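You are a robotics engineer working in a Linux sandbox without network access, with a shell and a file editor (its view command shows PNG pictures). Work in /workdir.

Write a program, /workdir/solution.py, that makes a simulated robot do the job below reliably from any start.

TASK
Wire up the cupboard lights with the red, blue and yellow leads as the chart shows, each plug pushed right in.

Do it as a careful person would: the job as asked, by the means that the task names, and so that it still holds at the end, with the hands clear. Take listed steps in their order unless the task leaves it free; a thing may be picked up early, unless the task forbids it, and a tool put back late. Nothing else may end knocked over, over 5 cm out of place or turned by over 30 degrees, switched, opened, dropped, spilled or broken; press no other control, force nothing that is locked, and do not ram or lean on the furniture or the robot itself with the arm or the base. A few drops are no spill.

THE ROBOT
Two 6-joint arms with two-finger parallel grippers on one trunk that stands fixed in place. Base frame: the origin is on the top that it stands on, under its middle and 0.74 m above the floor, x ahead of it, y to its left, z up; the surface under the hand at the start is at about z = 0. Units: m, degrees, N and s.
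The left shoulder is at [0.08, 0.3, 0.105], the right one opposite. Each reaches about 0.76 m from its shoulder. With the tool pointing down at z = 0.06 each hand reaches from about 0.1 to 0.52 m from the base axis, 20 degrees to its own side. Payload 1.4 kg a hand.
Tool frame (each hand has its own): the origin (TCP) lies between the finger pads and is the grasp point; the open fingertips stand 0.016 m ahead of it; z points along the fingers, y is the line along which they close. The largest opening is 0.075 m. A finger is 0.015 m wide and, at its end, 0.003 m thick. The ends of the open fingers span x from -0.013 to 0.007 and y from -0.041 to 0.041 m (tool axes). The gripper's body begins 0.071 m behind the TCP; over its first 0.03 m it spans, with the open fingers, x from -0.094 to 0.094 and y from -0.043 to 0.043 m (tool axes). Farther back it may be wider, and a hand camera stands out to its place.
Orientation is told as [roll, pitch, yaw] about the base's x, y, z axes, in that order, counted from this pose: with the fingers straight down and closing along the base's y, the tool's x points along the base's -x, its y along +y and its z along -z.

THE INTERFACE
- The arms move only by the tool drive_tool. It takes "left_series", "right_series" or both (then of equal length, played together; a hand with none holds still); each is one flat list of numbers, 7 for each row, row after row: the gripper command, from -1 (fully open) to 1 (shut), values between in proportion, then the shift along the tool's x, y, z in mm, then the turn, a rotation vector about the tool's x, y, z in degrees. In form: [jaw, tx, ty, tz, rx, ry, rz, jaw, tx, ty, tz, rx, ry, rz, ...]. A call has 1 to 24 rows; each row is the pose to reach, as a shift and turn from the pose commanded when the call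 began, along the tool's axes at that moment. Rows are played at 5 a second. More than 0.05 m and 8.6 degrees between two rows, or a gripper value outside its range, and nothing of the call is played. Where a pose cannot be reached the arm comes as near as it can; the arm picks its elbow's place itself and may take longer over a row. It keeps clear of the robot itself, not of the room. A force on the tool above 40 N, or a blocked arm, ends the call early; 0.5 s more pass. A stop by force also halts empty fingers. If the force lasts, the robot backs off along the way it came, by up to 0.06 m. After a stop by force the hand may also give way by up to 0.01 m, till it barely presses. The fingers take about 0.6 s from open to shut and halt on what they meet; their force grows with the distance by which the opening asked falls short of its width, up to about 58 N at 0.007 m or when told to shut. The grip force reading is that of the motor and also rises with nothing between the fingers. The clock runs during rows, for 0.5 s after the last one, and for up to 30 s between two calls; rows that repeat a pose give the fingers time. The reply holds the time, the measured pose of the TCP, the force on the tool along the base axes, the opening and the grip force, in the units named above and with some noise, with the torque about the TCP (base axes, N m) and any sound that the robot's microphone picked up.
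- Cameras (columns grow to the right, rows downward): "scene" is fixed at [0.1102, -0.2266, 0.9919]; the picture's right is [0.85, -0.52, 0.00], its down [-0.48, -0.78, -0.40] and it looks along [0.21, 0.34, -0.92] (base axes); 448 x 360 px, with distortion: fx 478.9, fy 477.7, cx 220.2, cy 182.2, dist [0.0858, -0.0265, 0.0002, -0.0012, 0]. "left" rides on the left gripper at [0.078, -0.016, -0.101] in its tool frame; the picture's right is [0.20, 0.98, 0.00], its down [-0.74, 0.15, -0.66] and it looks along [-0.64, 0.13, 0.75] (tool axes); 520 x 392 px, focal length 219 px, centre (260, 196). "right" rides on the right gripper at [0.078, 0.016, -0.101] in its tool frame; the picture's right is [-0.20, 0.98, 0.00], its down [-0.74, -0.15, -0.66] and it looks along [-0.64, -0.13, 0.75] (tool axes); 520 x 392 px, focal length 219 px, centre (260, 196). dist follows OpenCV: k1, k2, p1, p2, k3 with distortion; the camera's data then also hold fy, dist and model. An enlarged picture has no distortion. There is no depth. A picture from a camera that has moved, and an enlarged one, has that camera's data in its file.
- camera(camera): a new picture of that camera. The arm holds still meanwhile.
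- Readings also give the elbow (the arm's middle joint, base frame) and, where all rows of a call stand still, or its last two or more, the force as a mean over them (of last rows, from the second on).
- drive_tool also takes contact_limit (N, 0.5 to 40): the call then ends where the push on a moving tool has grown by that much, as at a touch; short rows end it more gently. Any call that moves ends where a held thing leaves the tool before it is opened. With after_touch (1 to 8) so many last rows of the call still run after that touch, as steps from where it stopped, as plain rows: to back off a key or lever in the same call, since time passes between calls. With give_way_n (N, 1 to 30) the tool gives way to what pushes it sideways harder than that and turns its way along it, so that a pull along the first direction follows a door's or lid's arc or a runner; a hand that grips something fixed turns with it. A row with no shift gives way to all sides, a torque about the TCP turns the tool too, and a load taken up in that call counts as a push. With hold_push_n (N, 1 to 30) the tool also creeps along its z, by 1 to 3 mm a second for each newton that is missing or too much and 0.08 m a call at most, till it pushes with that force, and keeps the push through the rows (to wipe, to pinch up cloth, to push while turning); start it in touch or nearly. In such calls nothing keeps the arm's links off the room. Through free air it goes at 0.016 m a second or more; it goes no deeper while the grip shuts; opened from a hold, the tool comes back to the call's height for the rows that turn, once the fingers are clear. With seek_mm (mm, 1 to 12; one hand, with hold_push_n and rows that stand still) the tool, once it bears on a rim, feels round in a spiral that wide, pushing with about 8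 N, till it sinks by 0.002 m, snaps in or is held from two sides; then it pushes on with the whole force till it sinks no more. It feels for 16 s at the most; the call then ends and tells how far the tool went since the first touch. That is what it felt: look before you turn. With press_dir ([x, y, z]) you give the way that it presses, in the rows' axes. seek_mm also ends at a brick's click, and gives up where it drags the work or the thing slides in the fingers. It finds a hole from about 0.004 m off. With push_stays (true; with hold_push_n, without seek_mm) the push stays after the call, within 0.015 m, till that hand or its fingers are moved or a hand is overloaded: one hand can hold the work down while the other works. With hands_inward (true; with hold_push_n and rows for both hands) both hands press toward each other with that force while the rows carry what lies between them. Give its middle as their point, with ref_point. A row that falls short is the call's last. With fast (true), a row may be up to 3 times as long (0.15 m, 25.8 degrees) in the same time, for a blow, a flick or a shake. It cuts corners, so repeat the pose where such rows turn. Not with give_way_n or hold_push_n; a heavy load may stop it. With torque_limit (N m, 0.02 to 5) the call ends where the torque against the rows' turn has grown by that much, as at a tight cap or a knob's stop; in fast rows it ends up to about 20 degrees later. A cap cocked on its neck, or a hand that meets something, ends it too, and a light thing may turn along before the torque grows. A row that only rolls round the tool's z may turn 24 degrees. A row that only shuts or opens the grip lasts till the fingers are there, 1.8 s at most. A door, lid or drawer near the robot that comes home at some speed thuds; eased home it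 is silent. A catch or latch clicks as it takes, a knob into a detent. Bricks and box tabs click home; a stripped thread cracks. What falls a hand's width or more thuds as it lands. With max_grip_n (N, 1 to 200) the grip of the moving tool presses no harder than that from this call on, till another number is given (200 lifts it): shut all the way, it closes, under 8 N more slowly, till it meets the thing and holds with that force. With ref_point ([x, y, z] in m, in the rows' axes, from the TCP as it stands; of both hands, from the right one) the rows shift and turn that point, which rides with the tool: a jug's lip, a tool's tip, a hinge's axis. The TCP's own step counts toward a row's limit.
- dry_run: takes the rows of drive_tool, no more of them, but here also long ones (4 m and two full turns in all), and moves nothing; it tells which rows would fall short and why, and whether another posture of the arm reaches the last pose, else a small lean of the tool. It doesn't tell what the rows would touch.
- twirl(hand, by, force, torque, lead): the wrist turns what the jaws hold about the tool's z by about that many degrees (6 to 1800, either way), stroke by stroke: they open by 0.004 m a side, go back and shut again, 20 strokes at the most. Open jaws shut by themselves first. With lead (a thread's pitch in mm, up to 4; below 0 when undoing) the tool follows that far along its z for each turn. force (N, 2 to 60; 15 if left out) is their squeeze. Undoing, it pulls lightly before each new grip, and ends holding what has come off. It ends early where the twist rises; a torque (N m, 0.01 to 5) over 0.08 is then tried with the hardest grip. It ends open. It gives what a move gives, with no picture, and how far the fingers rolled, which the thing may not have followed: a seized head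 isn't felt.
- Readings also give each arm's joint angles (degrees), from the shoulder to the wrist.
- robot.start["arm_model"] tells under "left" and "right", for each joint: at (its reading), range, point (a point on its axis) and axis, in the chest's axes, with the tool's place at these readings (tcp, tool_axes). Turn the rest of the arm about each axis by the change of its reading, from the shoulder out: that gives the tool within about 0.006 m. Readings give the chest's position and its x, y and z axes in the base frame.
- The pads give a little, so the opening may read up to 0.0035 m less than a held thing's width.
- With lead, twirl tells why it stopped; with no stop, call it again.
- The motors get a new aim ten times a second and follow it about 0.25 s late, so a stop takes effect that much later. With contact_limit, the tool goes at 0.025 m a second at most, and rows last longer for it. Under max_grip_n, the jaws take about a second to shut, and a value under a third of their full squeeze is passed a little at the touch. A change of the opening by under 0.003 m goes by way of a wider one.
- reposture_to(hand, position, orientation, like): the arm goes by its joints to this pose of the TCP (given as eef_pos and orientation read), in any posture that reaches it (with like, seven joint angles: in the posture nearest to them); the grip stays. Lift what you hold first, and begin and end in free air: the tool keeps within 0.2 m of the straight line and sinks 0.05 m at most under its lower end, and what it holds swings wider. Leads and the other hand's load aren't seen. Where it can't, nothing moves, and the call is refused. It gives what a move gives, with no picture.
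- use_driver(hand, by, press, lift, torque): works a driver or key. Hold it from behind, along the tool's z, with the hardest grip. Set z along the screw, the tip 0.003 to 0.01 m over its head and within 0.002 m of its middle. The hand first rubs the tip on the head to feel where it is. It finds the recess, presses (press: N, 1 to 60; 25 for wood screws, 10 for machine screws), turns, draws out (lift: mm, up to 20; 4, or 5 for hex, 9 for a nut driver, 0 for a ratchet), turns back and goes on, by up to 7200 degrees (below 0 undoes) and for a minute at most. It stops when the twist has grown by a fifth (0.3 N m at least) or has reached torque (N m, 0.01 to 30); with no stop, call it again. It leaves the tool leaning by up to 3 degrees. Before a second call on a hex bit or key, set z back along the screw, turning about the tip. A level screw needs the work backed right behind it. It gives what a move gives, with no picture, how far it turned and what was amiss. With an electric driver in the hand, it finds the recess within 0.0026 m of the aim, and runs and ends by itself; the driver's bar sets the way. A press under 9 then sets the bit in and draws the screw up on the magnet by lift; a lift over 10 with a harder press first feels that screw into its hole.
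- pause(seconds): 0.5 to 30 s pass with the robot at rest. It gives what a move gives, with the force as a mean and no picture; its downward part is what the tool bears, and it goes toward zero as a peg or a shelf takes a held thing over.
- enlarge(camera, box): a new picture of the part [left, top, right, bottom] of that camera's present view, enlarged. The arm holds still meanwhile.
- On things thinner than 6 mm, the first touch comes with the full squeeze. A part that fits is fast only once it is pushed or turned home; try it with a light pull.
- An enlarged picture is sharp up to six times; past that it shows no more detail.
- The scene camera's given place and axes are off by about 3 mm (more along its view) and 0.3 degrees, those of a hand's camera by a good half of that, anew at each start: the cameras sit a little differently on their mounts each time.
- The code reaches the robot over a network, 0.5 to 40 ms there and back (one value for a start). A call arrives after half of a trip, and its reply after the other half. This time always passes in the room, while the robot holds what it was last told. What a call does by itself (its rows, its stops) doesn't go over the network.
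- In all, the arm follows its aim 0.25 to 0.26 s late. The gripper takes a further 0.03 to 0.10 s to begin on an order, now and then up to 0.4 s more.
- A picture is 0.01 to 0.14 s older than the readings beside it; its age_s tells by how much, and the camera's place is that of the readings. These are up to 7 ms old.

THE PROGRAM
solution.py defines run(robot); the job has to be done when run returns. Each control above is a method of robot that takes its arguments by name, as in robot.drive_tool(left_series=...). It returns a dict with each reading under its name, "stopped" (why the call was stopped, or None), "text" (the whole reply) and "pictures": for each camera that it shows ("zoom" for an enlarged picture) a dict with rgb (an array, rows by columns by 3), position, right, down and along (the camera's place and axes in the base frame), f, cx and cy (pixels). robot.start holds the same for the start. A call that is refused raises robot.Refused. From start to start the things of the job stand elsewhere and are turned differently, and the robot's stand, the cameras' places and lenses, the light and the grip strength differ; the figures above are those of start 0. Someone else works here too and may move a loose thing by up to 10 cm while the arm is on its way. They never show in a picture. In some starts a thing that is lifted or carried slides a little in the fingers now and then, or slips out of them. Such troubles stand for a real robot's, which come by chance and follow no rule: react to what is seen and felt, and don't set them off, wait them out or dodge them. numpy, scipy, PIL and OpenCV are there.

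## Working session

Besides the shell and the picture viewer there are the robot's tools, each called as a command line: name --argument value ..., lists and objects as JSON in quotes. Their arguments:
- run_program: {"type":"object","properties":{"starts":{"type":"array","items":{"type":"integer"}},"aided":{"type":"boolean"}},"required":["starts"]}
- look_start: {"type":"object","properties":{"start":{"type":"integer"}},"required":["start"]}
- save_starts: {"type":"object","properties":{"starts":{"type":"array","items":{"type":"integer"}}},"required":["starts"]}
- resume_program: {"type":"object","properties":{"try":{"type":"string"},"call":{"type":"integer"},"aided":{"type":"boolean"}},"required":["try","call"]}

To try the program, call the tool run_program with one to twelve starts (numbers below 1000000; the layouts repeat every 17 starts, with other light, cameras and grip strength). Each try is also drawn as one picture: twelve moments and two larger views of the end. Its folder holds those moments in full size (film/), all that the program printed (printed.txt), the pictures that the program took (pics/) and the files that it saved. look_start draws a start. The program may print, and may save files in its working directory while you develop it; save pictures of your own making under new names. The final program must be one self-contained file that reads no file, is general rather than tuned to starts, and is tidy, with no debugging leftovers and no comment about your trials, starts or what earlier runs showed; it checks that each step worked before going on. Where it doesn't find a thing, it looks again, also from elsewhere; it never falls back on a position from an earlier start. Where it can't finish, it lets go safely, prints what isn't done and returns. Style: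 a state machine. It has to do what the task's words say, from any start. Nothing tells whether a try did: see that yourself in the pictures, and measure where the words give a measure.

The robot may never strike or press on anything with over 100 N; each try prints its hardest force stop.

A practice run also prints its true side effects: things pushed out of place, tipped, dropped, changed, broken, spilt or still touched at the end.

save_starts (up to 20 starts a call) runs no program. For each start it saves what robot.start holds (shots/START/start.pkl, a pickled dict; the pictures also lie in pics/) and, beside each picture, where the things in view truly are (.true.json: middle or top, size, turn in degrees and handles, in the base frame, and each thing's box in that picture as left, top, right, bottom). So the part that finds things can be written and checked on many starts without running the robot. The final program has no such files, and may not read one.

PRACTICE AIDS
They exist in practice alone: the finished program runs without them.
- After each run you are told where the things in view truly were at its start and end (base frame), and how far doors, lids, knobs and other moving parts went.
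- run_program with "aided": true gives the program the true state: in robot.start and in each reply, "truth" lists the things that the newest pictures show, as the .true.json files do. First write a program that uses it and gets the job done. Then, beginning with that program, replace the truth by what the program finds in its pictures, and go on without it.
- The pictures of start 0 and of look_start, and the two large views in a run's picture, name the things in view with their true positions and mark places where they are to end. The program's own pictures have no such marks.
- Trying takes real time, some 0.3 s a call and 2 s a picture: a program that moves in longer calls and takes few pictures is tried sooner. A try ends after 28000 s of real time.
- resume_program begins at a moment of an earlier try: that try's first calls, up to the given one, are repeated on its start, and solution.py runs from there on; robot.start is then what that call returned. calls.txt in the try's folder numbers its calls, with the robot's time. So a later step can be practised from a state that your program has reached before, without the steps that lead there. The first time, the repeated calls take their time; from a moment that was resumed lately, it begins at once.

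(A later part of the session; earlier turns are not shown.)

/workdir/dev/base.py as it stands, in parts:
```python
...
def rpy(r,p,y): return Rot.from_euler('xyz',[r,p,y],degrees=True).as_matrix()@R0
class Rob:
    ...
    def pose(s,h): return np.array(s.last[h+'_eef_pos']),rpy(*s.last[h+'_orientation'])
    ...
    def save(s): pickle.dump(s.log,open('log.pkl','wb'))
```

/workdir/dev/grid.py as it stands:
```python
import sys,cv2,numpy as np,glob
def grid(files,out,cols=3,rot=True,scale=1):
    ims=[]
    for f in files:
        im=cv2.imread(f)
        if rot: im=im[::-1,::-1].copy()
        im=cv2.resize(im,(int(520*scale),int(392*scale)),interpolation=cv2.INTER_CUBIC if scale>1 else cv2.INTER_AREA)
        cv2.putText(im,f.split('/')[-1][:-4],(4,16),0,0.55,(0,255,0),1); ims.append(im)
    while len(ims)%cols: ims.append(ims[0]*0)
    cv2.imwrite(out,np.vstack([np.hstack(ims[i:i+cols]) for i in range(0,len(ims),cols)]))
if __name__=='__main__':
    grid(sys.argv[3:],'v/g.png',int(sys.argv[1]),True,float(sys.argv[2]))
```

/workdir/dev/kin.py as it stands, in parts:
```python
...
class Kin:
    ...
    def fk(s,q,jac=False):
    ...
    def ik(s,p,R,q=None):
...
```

View /workdir/v/g.png

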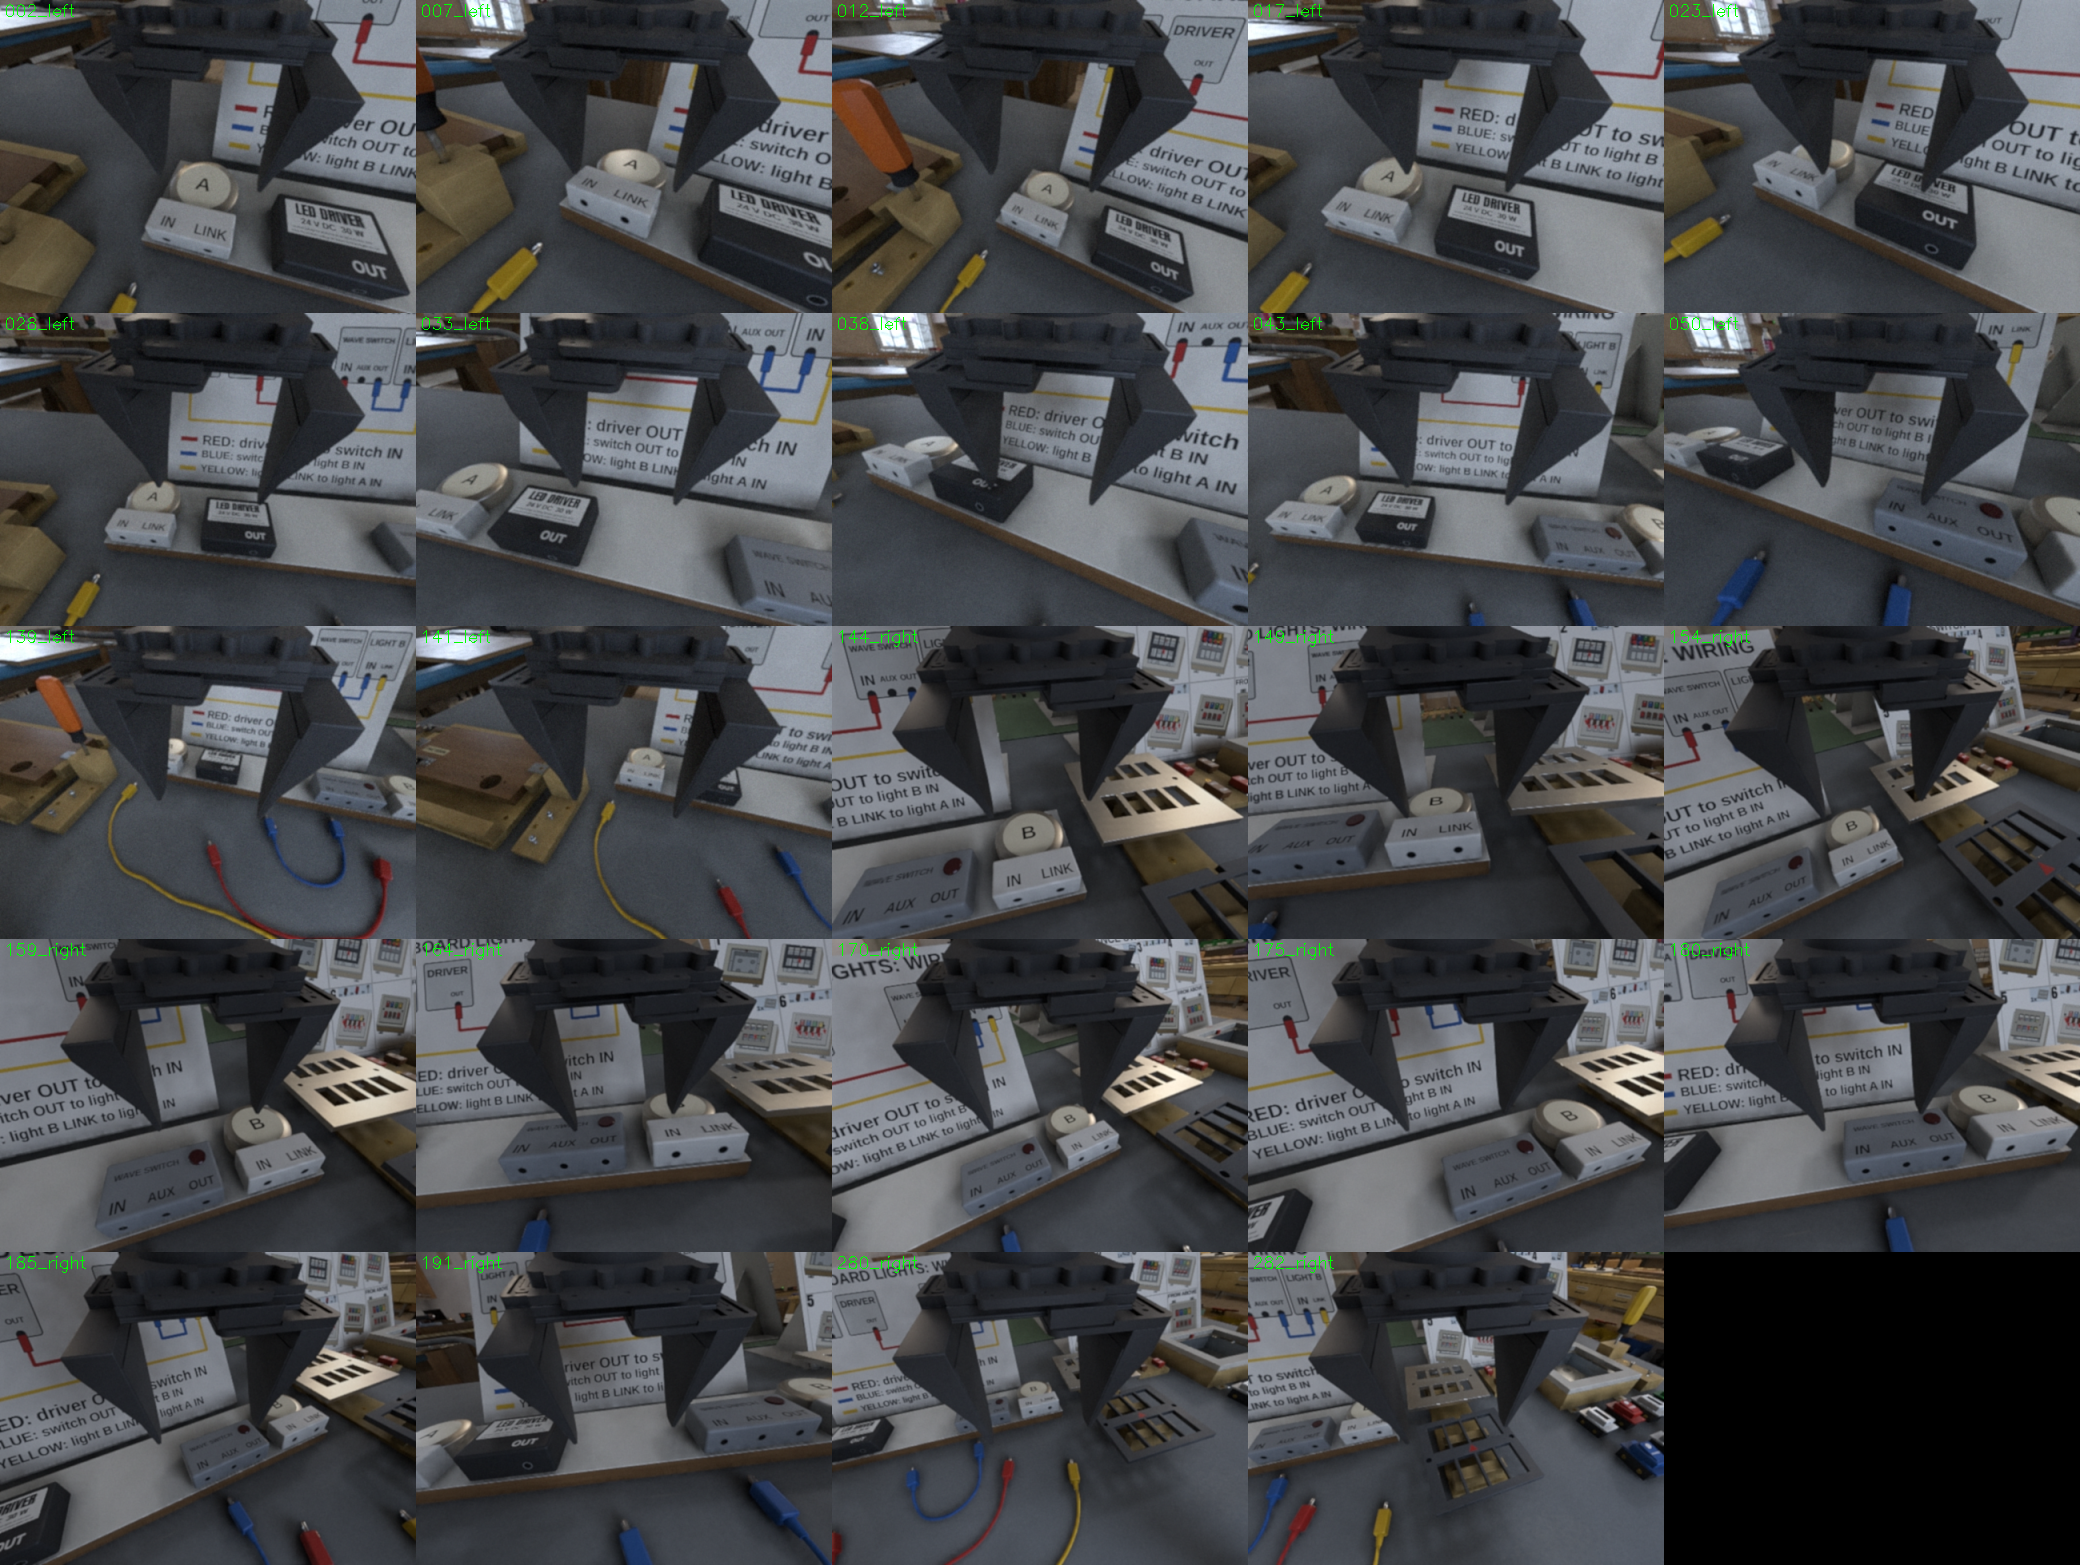

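```bash
cd /workdir; cat > /tmp/t.py <<'EOF'
import sys; sys.path.insert(0,'dev')
from kin import *; from base import *
np.set_printoptions(precision=2,suppress=True,linewidth=200)
log=pickle.load(open('runs/004_start3/log.pkl','rb')); st=log[0][2]
K={h:Kin(st,h) for h in('left','right')}
D={'left':[],'right':[]}
for n,k,o in log:
    if n=='reposture_to':
        h=k['hand']; cp=np.array(k['position']); cR=rpy(*k['orientation'])
    elif n=='drive_tool':
        r=np.array(k[h+'_series']); cp=cp+cR@r[1:4]/1000
    else: continue
    if o['stopped']: continue
    q=np.array(o[h+'_joint angles'])[K[h].idx]; qc=K[h].ik(cp,cR,q)
    J=K[h].fk(q,True)[2]; tau=J.T@np.r_[o[h+'_contact_force'],o[h+'_moment']]
    D[h].append(np.r_[q-qc,tau])
    if n=='reposture_to' and h=='left': print(q-qc,tau)
for h in D:
    d=np.array(D[h])
    for j in range(6):
        a=np.polyfit(np.radians(d[:,j]),d[:,6+j],1); print(h,j,a,np.std(d[:,6+j]-np.polyval(a,np.radians(d[:,j]))).round(2),d[:,j].min().round(1),d[:,j].max().round(1))
EOF
python3 /tmp/t.py;  python3 dev/grid.py 4 1 $(ls runs/004*/pics/*_zoom.png | sort | sed -n '3p;6p;12p;15p;22p;25p;33p;36p;39p;45p;48p;57p')
```

```text
[-0.11  1.83 -0.87  2.52 -0.63 -0.96] [-0.41 -0.41 -1.94 -1.54  0.19 -0.12]
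[-0.44  1.21 -1.04  2.84 -1.01 -1.62] [-0.12 -0.53 -1.45 -0.87  0.04 -0.02]
[ 0.57 -1.26  0.61 -3.29  0.97  0.83] [ 0.38  0.18  1.42  1.12 -0.22  0.06]
[ 0.07 -0.6   1.46  0.39 -0.13  0.31] [-0.02  1.32  2.53  1.59  0.05 -0.06]
[-0.33  1.1  -1.17  2.73 -0.93 -1.72] [-0.31 -0.66 -1.77 -1.08  0.13 -0.01]
[-0.39 -1.22  0.58 -3.08  1.19  2.44] [-0.26  0.27  1.2   0.89  0.15  0.  ]
[-0.03 -0.35  0.78 -0.13 -1.11 -2.3 ] [ 0.06  1.26  2.12  1.44  0.   -0.19]
[-0.23  1.27 -0.99  2.59 -1.35 -1.55] [-0.27 -0.46 -1.51 -1.08  0.09  0.05]
[-0.29 -1.34  0.35 -2.8   1.39  2.49] [-0.27  0.26  1.55  1.35  0.17 -0.04]
[ 0.27 -0.2   1.05  1.74 -2.17 -3.43] [-0.44  0.96  1.97  1.52  0.1  -0.29]
[ 0.15  1.04 -0.39  0.07  1.5   1.75] [ 0.17 -0.2  -1.34 -1.1  -0.11  0.22]
[-0.42 -0.68 -1.   -1.41  0.4  -0.62] [-0.22 -0.4  -0.18  0.22  0.22 -0.12]
[ 0.3   0.56 -0.64 -0.51  0.2   2.6 ] [ 0.06 -0.22 -1.34 -0.94 -0.13  0.12]
left 0 [38.55 -0.05] 0.22 -0.5 0.6
left 1 [-22.21   0.18] 0.42 -1.3 1.8
left 2 [101.54  -0.01] 0.48 -1.2 1.5
left 3 [-26.01   0.02] 0.78 -3.3 2.8
left 4 [-2.05  0.03] 0.15 -2.2 1.5
left 5 [4.21 0.01] 0.1 -3.4 2.6
right 0 [26.84 -0.06] 0.21 -0.5 0.6
right 1 [-14.36   0.14] 0.47 -1.5 1.4
right 2 [91.72 -0.17] 0.53 -1.0 1.4
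right 3 [-9.41 -0.07] 0.81 -3.6 3.0
right 4 [7.53 0.02] 0.12 -1.9 0.8
right 5 [ 2.68 -0.01] 0.1 -2.7 2.6
```

View /workdir/v/g.png

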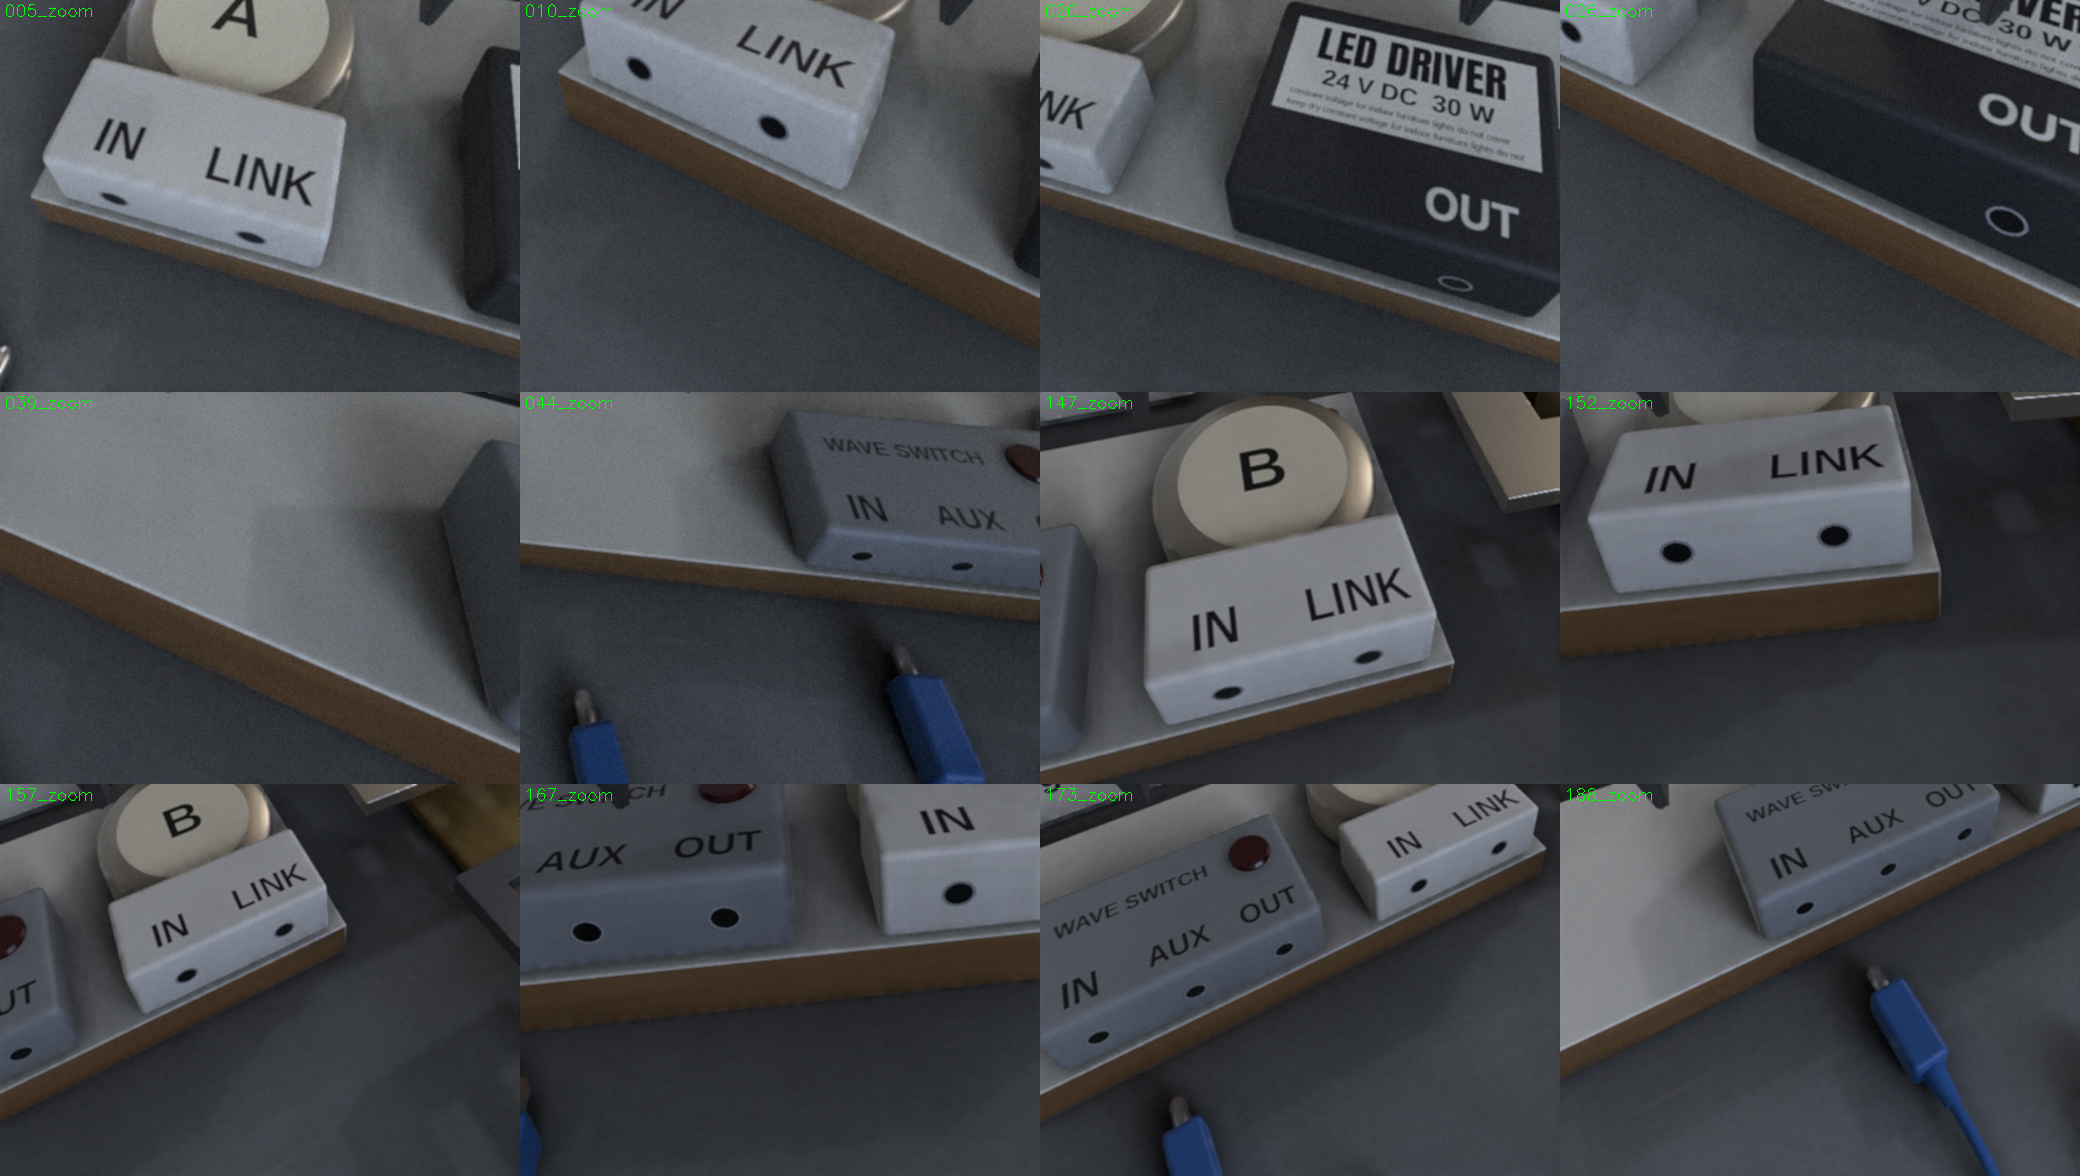

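```bash
cd /workdir; cat > dev/mv.py <<'EOF'
class Mover(Rob):
    def __init__(s,robot):
        super().__init__(robot); s.cmd={h:s.pose(h) for h in('left','right')}; s.cmds=[]
        s.K={h:Kin(robot.start,h) for h in('left','right')}
    def call(s,name,**k):
        o=super().call(name,**k)
        s.log[-1]=s.log[-1]+(dict(s.cmd),)
        return o
    def to(s,h,p,R,jaw=None,step=0.025,hold=0,**k):
        cp,cR=s.cmd[h]
        if jaw is not None: s.jaw[h]=jaw
        d=cR.T@(np.array(p)-cp); rv=Rot.from_matrix(cR.T@R).as_rotvec(degrees=True)
        n=int(min(24-hold,max(1,np.ceil(np.linalg.norm(d)/step),np.ceil(np.linalg.norm(rv)/6))))
        rows=[]
        for i in list(range(1,n+1))+[n]*hold: rows+=[s.jaw[h],*(d*1000*i/n),*(rv*i/n)]
        s.cmd[h]=(np.array(p),R)
        o=s.call('drive_tool',**{h+'_series':[float(x) for x in rows]},**k)
        if o['stopped'] or 'out of reach' in o['text']: print('!!',o['stopped'],[l for l in o['text'].split('\n') if 'reach' in l]); s.cmd[h]=s.pose(h)
        return o
EOF
cat > dev/e3.py <<'EOF'
def run(robot):
    b=Mover(robot)
    sc=robot.start['pictures']['scene']
    def zoom(cam,pic,P,w):
        d=np.array(P)-pic['position']; u=pic['cx']+pic['f']*(d@pic['right'])/(d@pic['along']); v=pic['cy']+pic['f']*(d@pic['down'])/(d@pic['along'])
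        H,W=pic['rgb'].shape[:2]; hh=w*H/W
        u=np.clip(u,w/2,W-w/2); v=np.clip(v,hh/2,H-hh/2)
        return b.call('enlarge',camera=cam,box=[int(u-w/2),int(v-hh/2),int(u+w/2),int(v+hh/2)])
    zoom('scene',sc,[0.39,0.3,0.16],110)
    b.to('left',[0.22,0.27,0.13],rpy(0,0,0)); b.to('right',[0.22,-0.33,0.13],rpy(0,0,0))
    b.to('left',[0.22,0.36,0.13],rpy(0,0,0))
    for y in (0.25,0.12,-0.03,-0.15): zoom('scene',sc,[0.41,y,0.02],90)
    b.to('left',[0.22,0.27,0.13],rpy(0,0,0))
    def shots(h):
        b.call('camera',camera=h)
        b.call('enlarge',camera=h,box=[130,0,390,196])
    for h,s,ys in (('left',1,(0.27,0.2,0.12,0.03)),('right',-1,(-0.17,-0.1,-0.03))):
        for y in ys:
            for x,z,pi,ya in ((0.41,0.10,-12,0),(0.38,0.075,-25,15),(0.33,0.11,-5,-15),(0.26,0.06,-10,0)):
                if y>0.25 and ya<0: ya=10
                b.to(h,[x,y,z],rpy(0,pi,ya)); shots(h)
        b.to(h,[0.22,s*0.25,0.13],rpy(0,0,0))
    b.save()
EOF
cat dev/base.py dev/kin.py dev/mv.py dev/e3.py > solution.py
```

```text
(no output)
```

run_program --starts '[8,14,1]' --aided true

```text
start 8: the program ran to its end; ended at 59 s after 95 calls; force stops 0; side effects: none; picture: runs/005_start8/film.png
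truly, at the start (base frame, m): red link lead middle [0.255, 0.166, 0.003]; red plug middle [0.343, 0.255, 0.007], turned -153.0 degrees; red plug middle [0.28, 0.04, 0.007], turned 128.0 degrees; blue link lead middle [0.264, -0.082, 0.003]; blue plug middle [0.323, -0.035, 0.007], turned -145.0 degrees; blue plug middle [0.318, -0.138, 0.007], turned 134.0 degrees; yellow link lead middle [0.253, 0.154, 0.003]; yellow plug middle [0.4, 0.394, 0.007], turned -175.0 degrees; yellow plug middle [0.287, -0.086, 0.007], turned 164.0 degrees; steel face plate middle [0.472, -0.297, 0.04], turned -92.0 degrees; orange cross screwdriver middle [0.341, 0.395, 0.093], turned 0.0 degrees; grid frame middle [0.297, -0.297, 0.04], turned -88.0 degrees; brown fuse carrier middle [0.457, -0.421, 0.016], turned -90.0 degrees; red fuse carrier middle [0.457, -0.465, 0.016], turned -90.0 degrees; brown fuse carrier middle [0.513, -0.465, 0.016], turned -90.0 degrees; white fuse module middle [0.302, -0.528, 0.018], turned -85.0 degrees
truly, at the end (base frame, m): red link lead middle [0.255, 0.166, 0.003]; red plug middle [0.343, 0.255, 0.007], turned -153.0 degrees; red plug middle [0.28, 0.04, 0.007], turned 128.0 degrees; blue link lead middle [0.264, -0.082, 0.003]; blue plug middle [0.323, -0.035, 0.007], turned -145.0 degrees; blue plug middle [0.318, -0.138, 0.007], turned 134.0 degrees; yellow link lead middle [0.253, 0.154, 0.003]; yellow plug middle [0.4, 0.394, 0.007], turned -175.0 degrees; yellow plug middle [0.287, -0.086, 0.007], turned 164.0 degrees; grid frame middle [0.297, -0.297, 0.04], turned -88.0 degrees; orange cross screwdriver middle [0.341, 0.395, 0.093], turned 0.0 degrees; steel face plate middle [0.472, -0.297, 0.04], turned -92.0 degrees; blue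 switch module middle [0.225, -0.528, 0.02], turned -94.0 degrees; brown fuse carrier middle [0.457, -0.421, 0.016], turned -90.0 degrees; white fuse module middle [0.302, -0.528, 0.018], turned -85.0 degrees; red fuse carrier middle [0.457, -0.465, 0.016], turned -90.0 degrees

start 14: the program ran to its end; ended at 60 s after 95 calls; force stops 0; side effects: none; picture: runs/005_start14/film.png
truly, at the start (base frame, m): red link lead middle [0.221, 0.145, 0.003]; red plug middle [0.278, 0.257, 0.007], turned -139.0 degrees; red plug middle [0.283, 0.032, 0.007], turned 147.0 degrees; blue link lead middle [0.265, -0.057, 0.003]; blue plug middle [0.335, -0.032, 0.007], turned -165.0 degrees; blue plug middle [0.297, -0.127, 0.007], turned 116.0 degrees; yellow link lead middle [0.182, 0.018, 0.002]; yellow plug middle [0.212, 0.281, 0.007], turned -133.0 degrees; yellow plug middle [0.332, -0.197, 0.007], turned 166.0 degrees; steel face plate middle [0.472, -0.297, 0.04], turned -92.0 degrees; orange cross screwdriver middle [0.341, 0.395, 0.093], turned 0.0 degrees; grid frame middle [0.297, -0.297, 0.04], turned -88.0 degrees; brown fuse carrier middle [0.457, -0.421, 0.016], turned -90.0 degrees; red fuse carrier middle [0.457, -0.465, 0.016], turned -90.0 degrees; brown fuse carrier middle [0.513, -0.465, 0.016], turned -90.0 degrees; wiring chart middle [0.633, 0.073, 0.133], turned -97.0 degrees
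truly, at the end (base frame, m): red link lead middle [0.221, 0.145, 0.003]; red plug middle [0.278, 0.257, 0.007], turned -139.0 degrees; red plug middle [0.283, 0.032, 0.007], turned 147.0 degrees; blue link lead middle [0.265, -0.057, 0.003]; blue plug middle [0.335, -0.032, 0.007], turned -165.0 degrees; blue plug middle [0.297, -0.127, 0.007], turned 116.0 degrees; yellow link lead middle [0.182, 0.018, 0.002]; yellow plug middle [0.212, 0.281, 0.007], turned -133.0 degrees; yellow plug middle [0.332, -0.197, 0.007], turned 166.0 degrees; grid frame middle [0.297, -0.297, 0.04], turned -88.0 degrees; orange cross screwdriver middle [0.341, 0.395, 0.093], turned 0.0 degrees; steel face plate middle [0.472, -0.297, 0.04], turned -92.0 degrees; blue switch module middle [0.225, -0.528, 0.02], turned -94.0 degrees; white fuse module middle [0.302, -0.528, 0.018], turned -85.0 degrees; wiring chart middle [0.633, 0.073, 0.133], turned -97.0 degrees

start 1: the program ran to its end; ended at 60 s after 95 calls; force stops 0; side effects: none; picture: runs/005_start1/film.png
truly, at the start (base frame, m): red link lead middle [0.24, 0.025, 0.006]; red plug middle [0.301, -0.087, 0.007], turned 155.0 degrees; blue link lead middle [0.248, -0.089, 0.005]; blue plug middle [0.301, -0.037, 0.007], turned -173.0 degrees; blue plug middle [0.308, -0.14, 0.007], turned 173.0 degrees; yellow link lead middle [0.25, 0.011, 0.002]; yellow plug middle [0.284, 0.274, 0.007], turned -114.0 degrees; yellow plug middle [0.396, -0.206, 0.007], turned 143.0 degrees; steel face plate middle [0.472, -0.297, 0.04], turned -92.0 degrees; orange cross screwdriver middle [0.341, 0.395, 0.093], turned 0.0 degrees; grid frame middle [0.297, -0.297, 0.04], turned -88.0 degrees; brown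 fuse carrier middle [0.457, -0.421, 0.016], turned -90.0 degrees; red fuse carrier middle [0.513, -0.421, 0.016], turned -90.0 degrees; red fuse carrier middle [0.457, -0.465, 0.016], turned -90.0 degrees; brown fuse carrier middle [0.513, -0.465, 0.016], turned -90.0 degrees; white fuse module middle [0.302, -0.528, 0.018], turned -85.0 degrees
truly, at the end (base frame, m): red link lead middle [0.24, 0.025, 0.006]; red plug middle [0.299, 0.137, 0.007], turned -64.0 degrees; red plug middle [0.301, -0.087, 0.007], turned 155.0 degrees; blue link lead middle [0.248, -0.089, 0.005]; blue plug middle [0.301, -0.037, 0.007], turned -173.0 degrees; blue plug middle [0.308, -0.14, 0.007], turned 173.0 degrees; yellow link lead middle [0.25, 0.011, 0.002]; yellow plug middle [0.284, 0.274, 0.007], turned -114.0 degrees; yellow plug middle [0.396, -0.206, 0.007], turned 143.0 degrees; grid frame middle [0.297, -0.297, 0.04], turned -88.0 degrees; orange cross screwdriver middle [0.341, 0.395, 0.093], turned 0.0 degrees; steel face plate middle [0.472, -0.297, 0.04], turned -92.0 degrees; blue switch module middle [0.225, -0.528, 0.02], turned -94.0 degrees; brown fuse carrier middle [0.457, -0.421, 0.016], turned -90.0 degrees; white fuse module middle [0.302, -0.528, 0.018], turned -85.0 degrees; red fuse carrier middle [0.457, -0.465, 0.016], turned -90.0 degrees
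```

```bash
cd /workdir; ls runs; python3 - <<'EOF'
import sys,glob; sys.path.insert(0,'dev')
from grid import grid
f=[]
for r in ('005','006'): f+=sorted(glob.glob(f'runs/{r}*/pics/*zoom.png'))[:5]
f+=sorted(glob.glob(f'runs/007*/pics/*zoom.png'))[:1]
grid(f,'v/g.png',4,False,1)
EOF
```

```text
002_start1
003_start0
004_start3
005_start1
005_start14
005_start8
```

View /workdir/v/g.png

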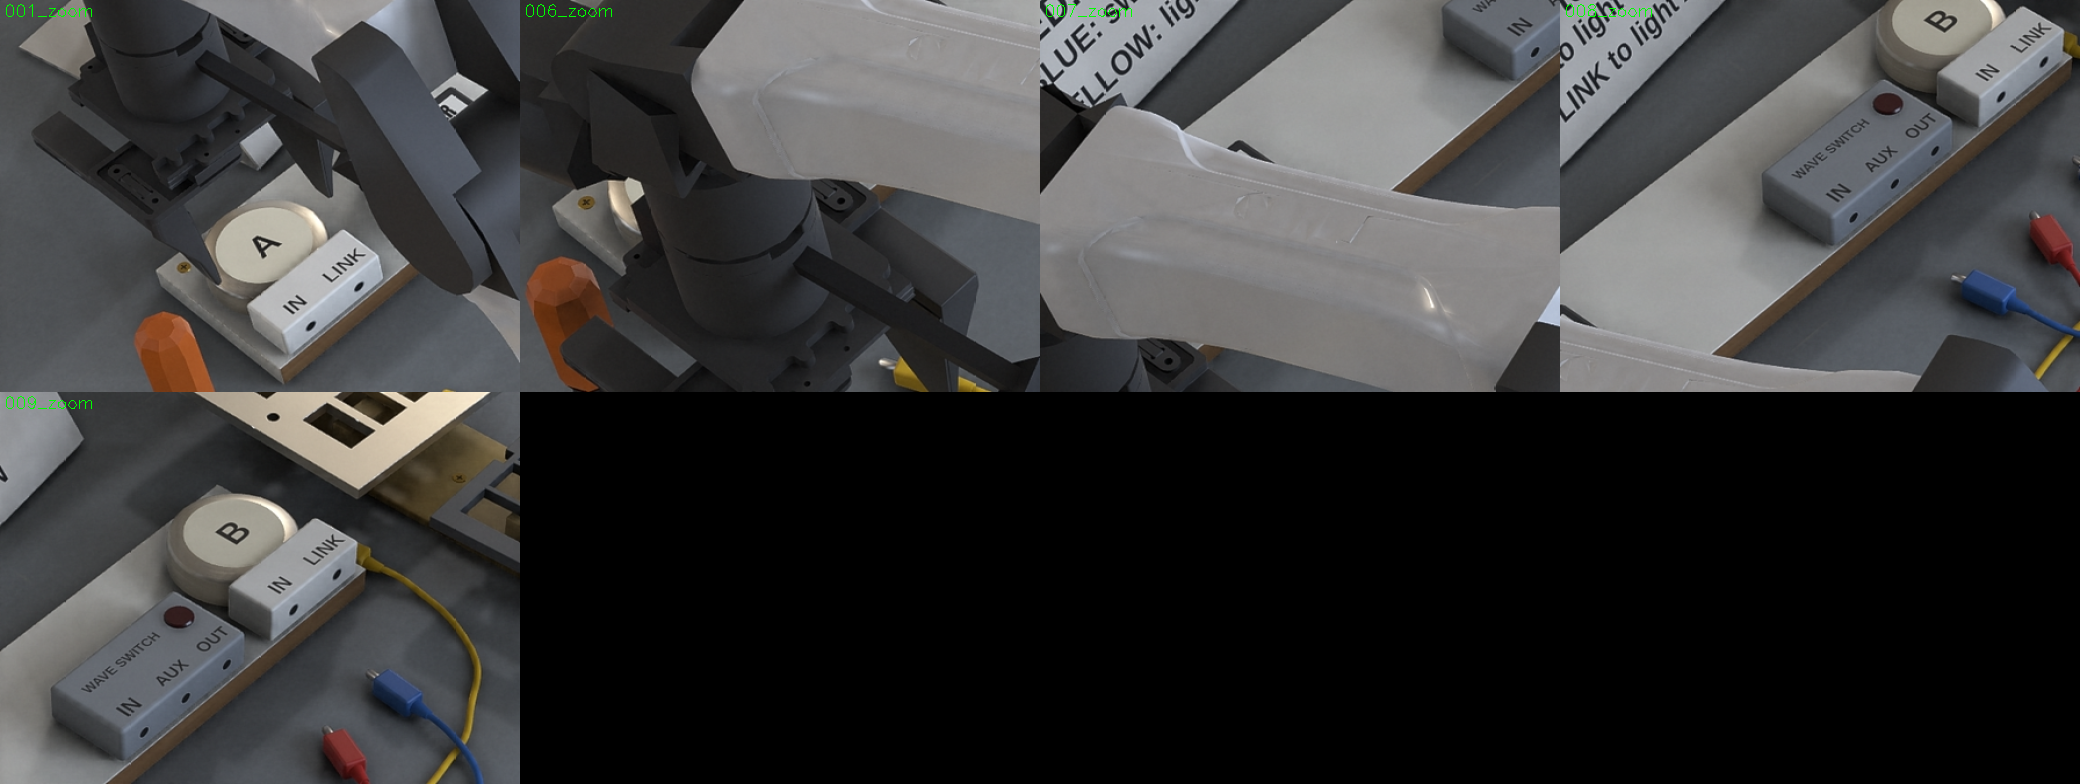

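```bash
cd /workdir; python3 - <<'EOF'
import sys,glob; sys.path.insert(0,'dev')
from grid import grid
f=[]
for r in ('005_start8','005_start14'): f+=sorted(glob.glob(f'runs/{r}/pics/*zoom.png'))[:5]
grid(f,'v/g.png',4,False,1)
EOF
cat > dev/cam.py <<'EOF'
import numpy as np, cv2, pickle
class View:
    def __init__(s,p):
        s.rgb=p['rgb']; s.c=np.array(p['position'],float)
        R=np.array([p['right'],p['down'],p['along']],float).T; u,_,vt=np.linalg.svd(R); s.R=u@vt
        s.f=p['f']; s.cx=p['cx']; s.cy=p['cy']
    def proj(s,P):
        d=(np.asarray(P,float)-s.c)@s.R
        return np.stack([s.cx+s.f*d[...,0]/d[...,2],s.cy+s.f*d[...,1]/d[...,2]],-1)
    def ray(s,uv):
        uv=np.asarray(uv,float)
        return np.stack([(uv[...,0]-s.cx)/s.f,(uv[...,1]-s.cy)/s.f,np.ones(uv.shape[:-1])],-1)@s.R.T
    def hit(s,uv,z):
        r=s.ray(uv); return s.c+r*((z-s.c[2])/r[...,2:])
def pics(run):
    out=[]
    for e in pickle.load(open(f'runs/{run}/log.pkl','rb')):
        for c,p in e[2].get('pictures',{}).items(): out.append((e[1].get('camera',c),p))
    return out
EOF
```

```text
(no output)
```

View /workdir/v/g.png

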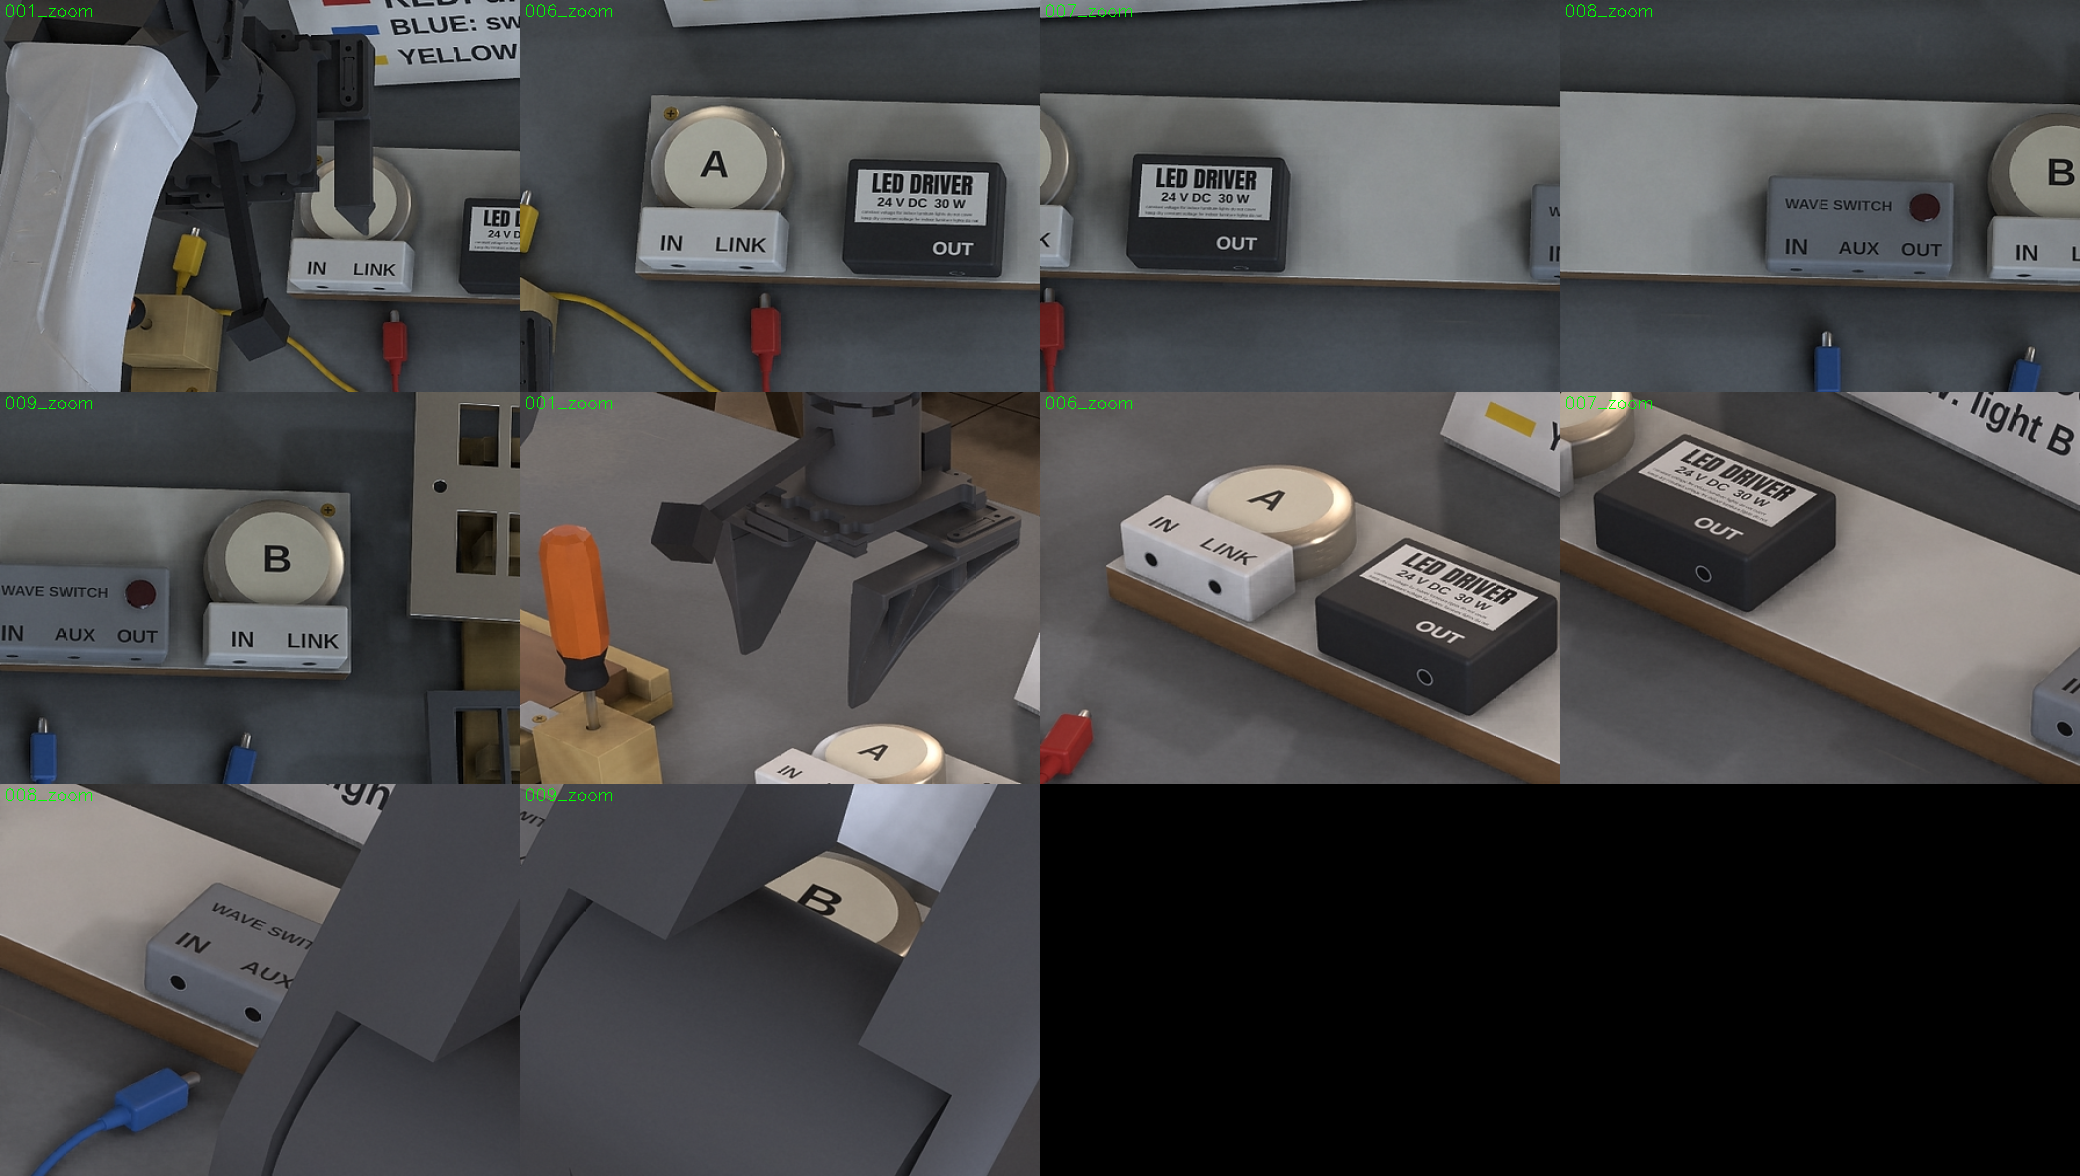

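```bash
cd /workdir; cat > /tmp/t.py <<'EOF'
import sys; sys.path.insert(0,'dev')
from cam import *
np.set_printoptions(precision=1,suppress=True,linewidth=200)
def V(run): return [View(p) for c,p in pics(run) if c=='scene'][1:]
v8=V('005_start8'); v14=V('005_start14')
def raw(v,X,Y,x0,y0): H,W=v.rgb.shape[:2]; return np.array([(X-x0)*W/520,(Y-y0)*H/392])
def hit(v,X,Y,x0,y0,z): return v.hit(raw(v,X,Y,x0,y0),z)*1000
# start 14: heights above a foot point on the table
def height(v,foot,top,x0,y0,z0=0):
    f=hit(v,*foot,x0,y0,z0)/1000; zs=np.linspace(0,0.06,601); uv=v.proj(np.c_[zs*0+f[0],zs*0+f[1],zs]); return zs[np.argmin(np.linalg.norm(uv-raw(v,*top,x0,y0),axis=1))]*1000,f*1000
print('board',height(v14[1],(1110,599),(1108,565),1040,392))
print('light',height(v14[1],(1253,623),(1252,577),1040,392,0.018))
print('driver',height(v14[1],(1469,715),(1468,659),1040,392,0.018))
for n,p in dict(AIN=(1151,560),ALINK=(1215,587),D=(1425,677)).items(): print(n,[hit(v14[1],*p,1040,392,z) for z in (0.024,0.028,0.032)])
for n,p in dict(AIN=(678,266),ALINK=(746,268),D=(957,273)).items(): print(n,hit(v8[1],*p,520,0,0.028))
for n,p in dict(SIN=(1796,270),AUX=(1858,271),SOUT=(1919,272)).items(): print(n,hit(v8[3],*p,1560,0,0.028))
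for n,p in dict(BIN=(240,662),BL=(309,664)).items(): print(n,hit(v8[4],*p,0,392,0.028))
print(hit(v8[1],636,273,520,0,0.018),hit(v8[1],651,96,520,0,0.018),hit(v8[4],351,673,0,392,0.018),hit(v8[4],350,492,0,392,0.018))
EOF
python3 /tmp/t.py
```

```text
board (np.float64(18.799999999999997), array([377.4, 331.3,   0. ]))
light (np.float64(42.6), array([381.8, 251.3,  18. ]))
driver (np.float64(47.199999999999996), array([382.9, 138.3,  18. ]))
AIN [array([386.6, 313.1,  24. ]), array([382.4, 308.8,  28. ]), array([378.3, 304.5,  32. ])]
ALINK [array([386.9, 276.7,  24. ]), array([382.8, 272.6,  28. ]), array([378.6, 268.5,  32. ])]
D [array([387.2, 163.8,  24. ]), array([383.1, 160.4,  28. ]), array([378.9, 157. ,  32. ])]
AIN [367.4 297.2  28. ]
ALINK [367.2 261.4  28. ]
D [367.5 150.3  28. ]
SIN [366.9 -17.9  28. ]
AUX [367.2 -50.1  28. ]
SOUT [367.5 -81.7  28. ]
BIN [ 367.  -136.3   28. ]
BL [ 366.9 -172.1   28. ]
[365.  322.2  18. ] [469.  322.6  18. ] [ 364.7 -195.8   18. ] [ 469.3 -195.7   18. ]
```

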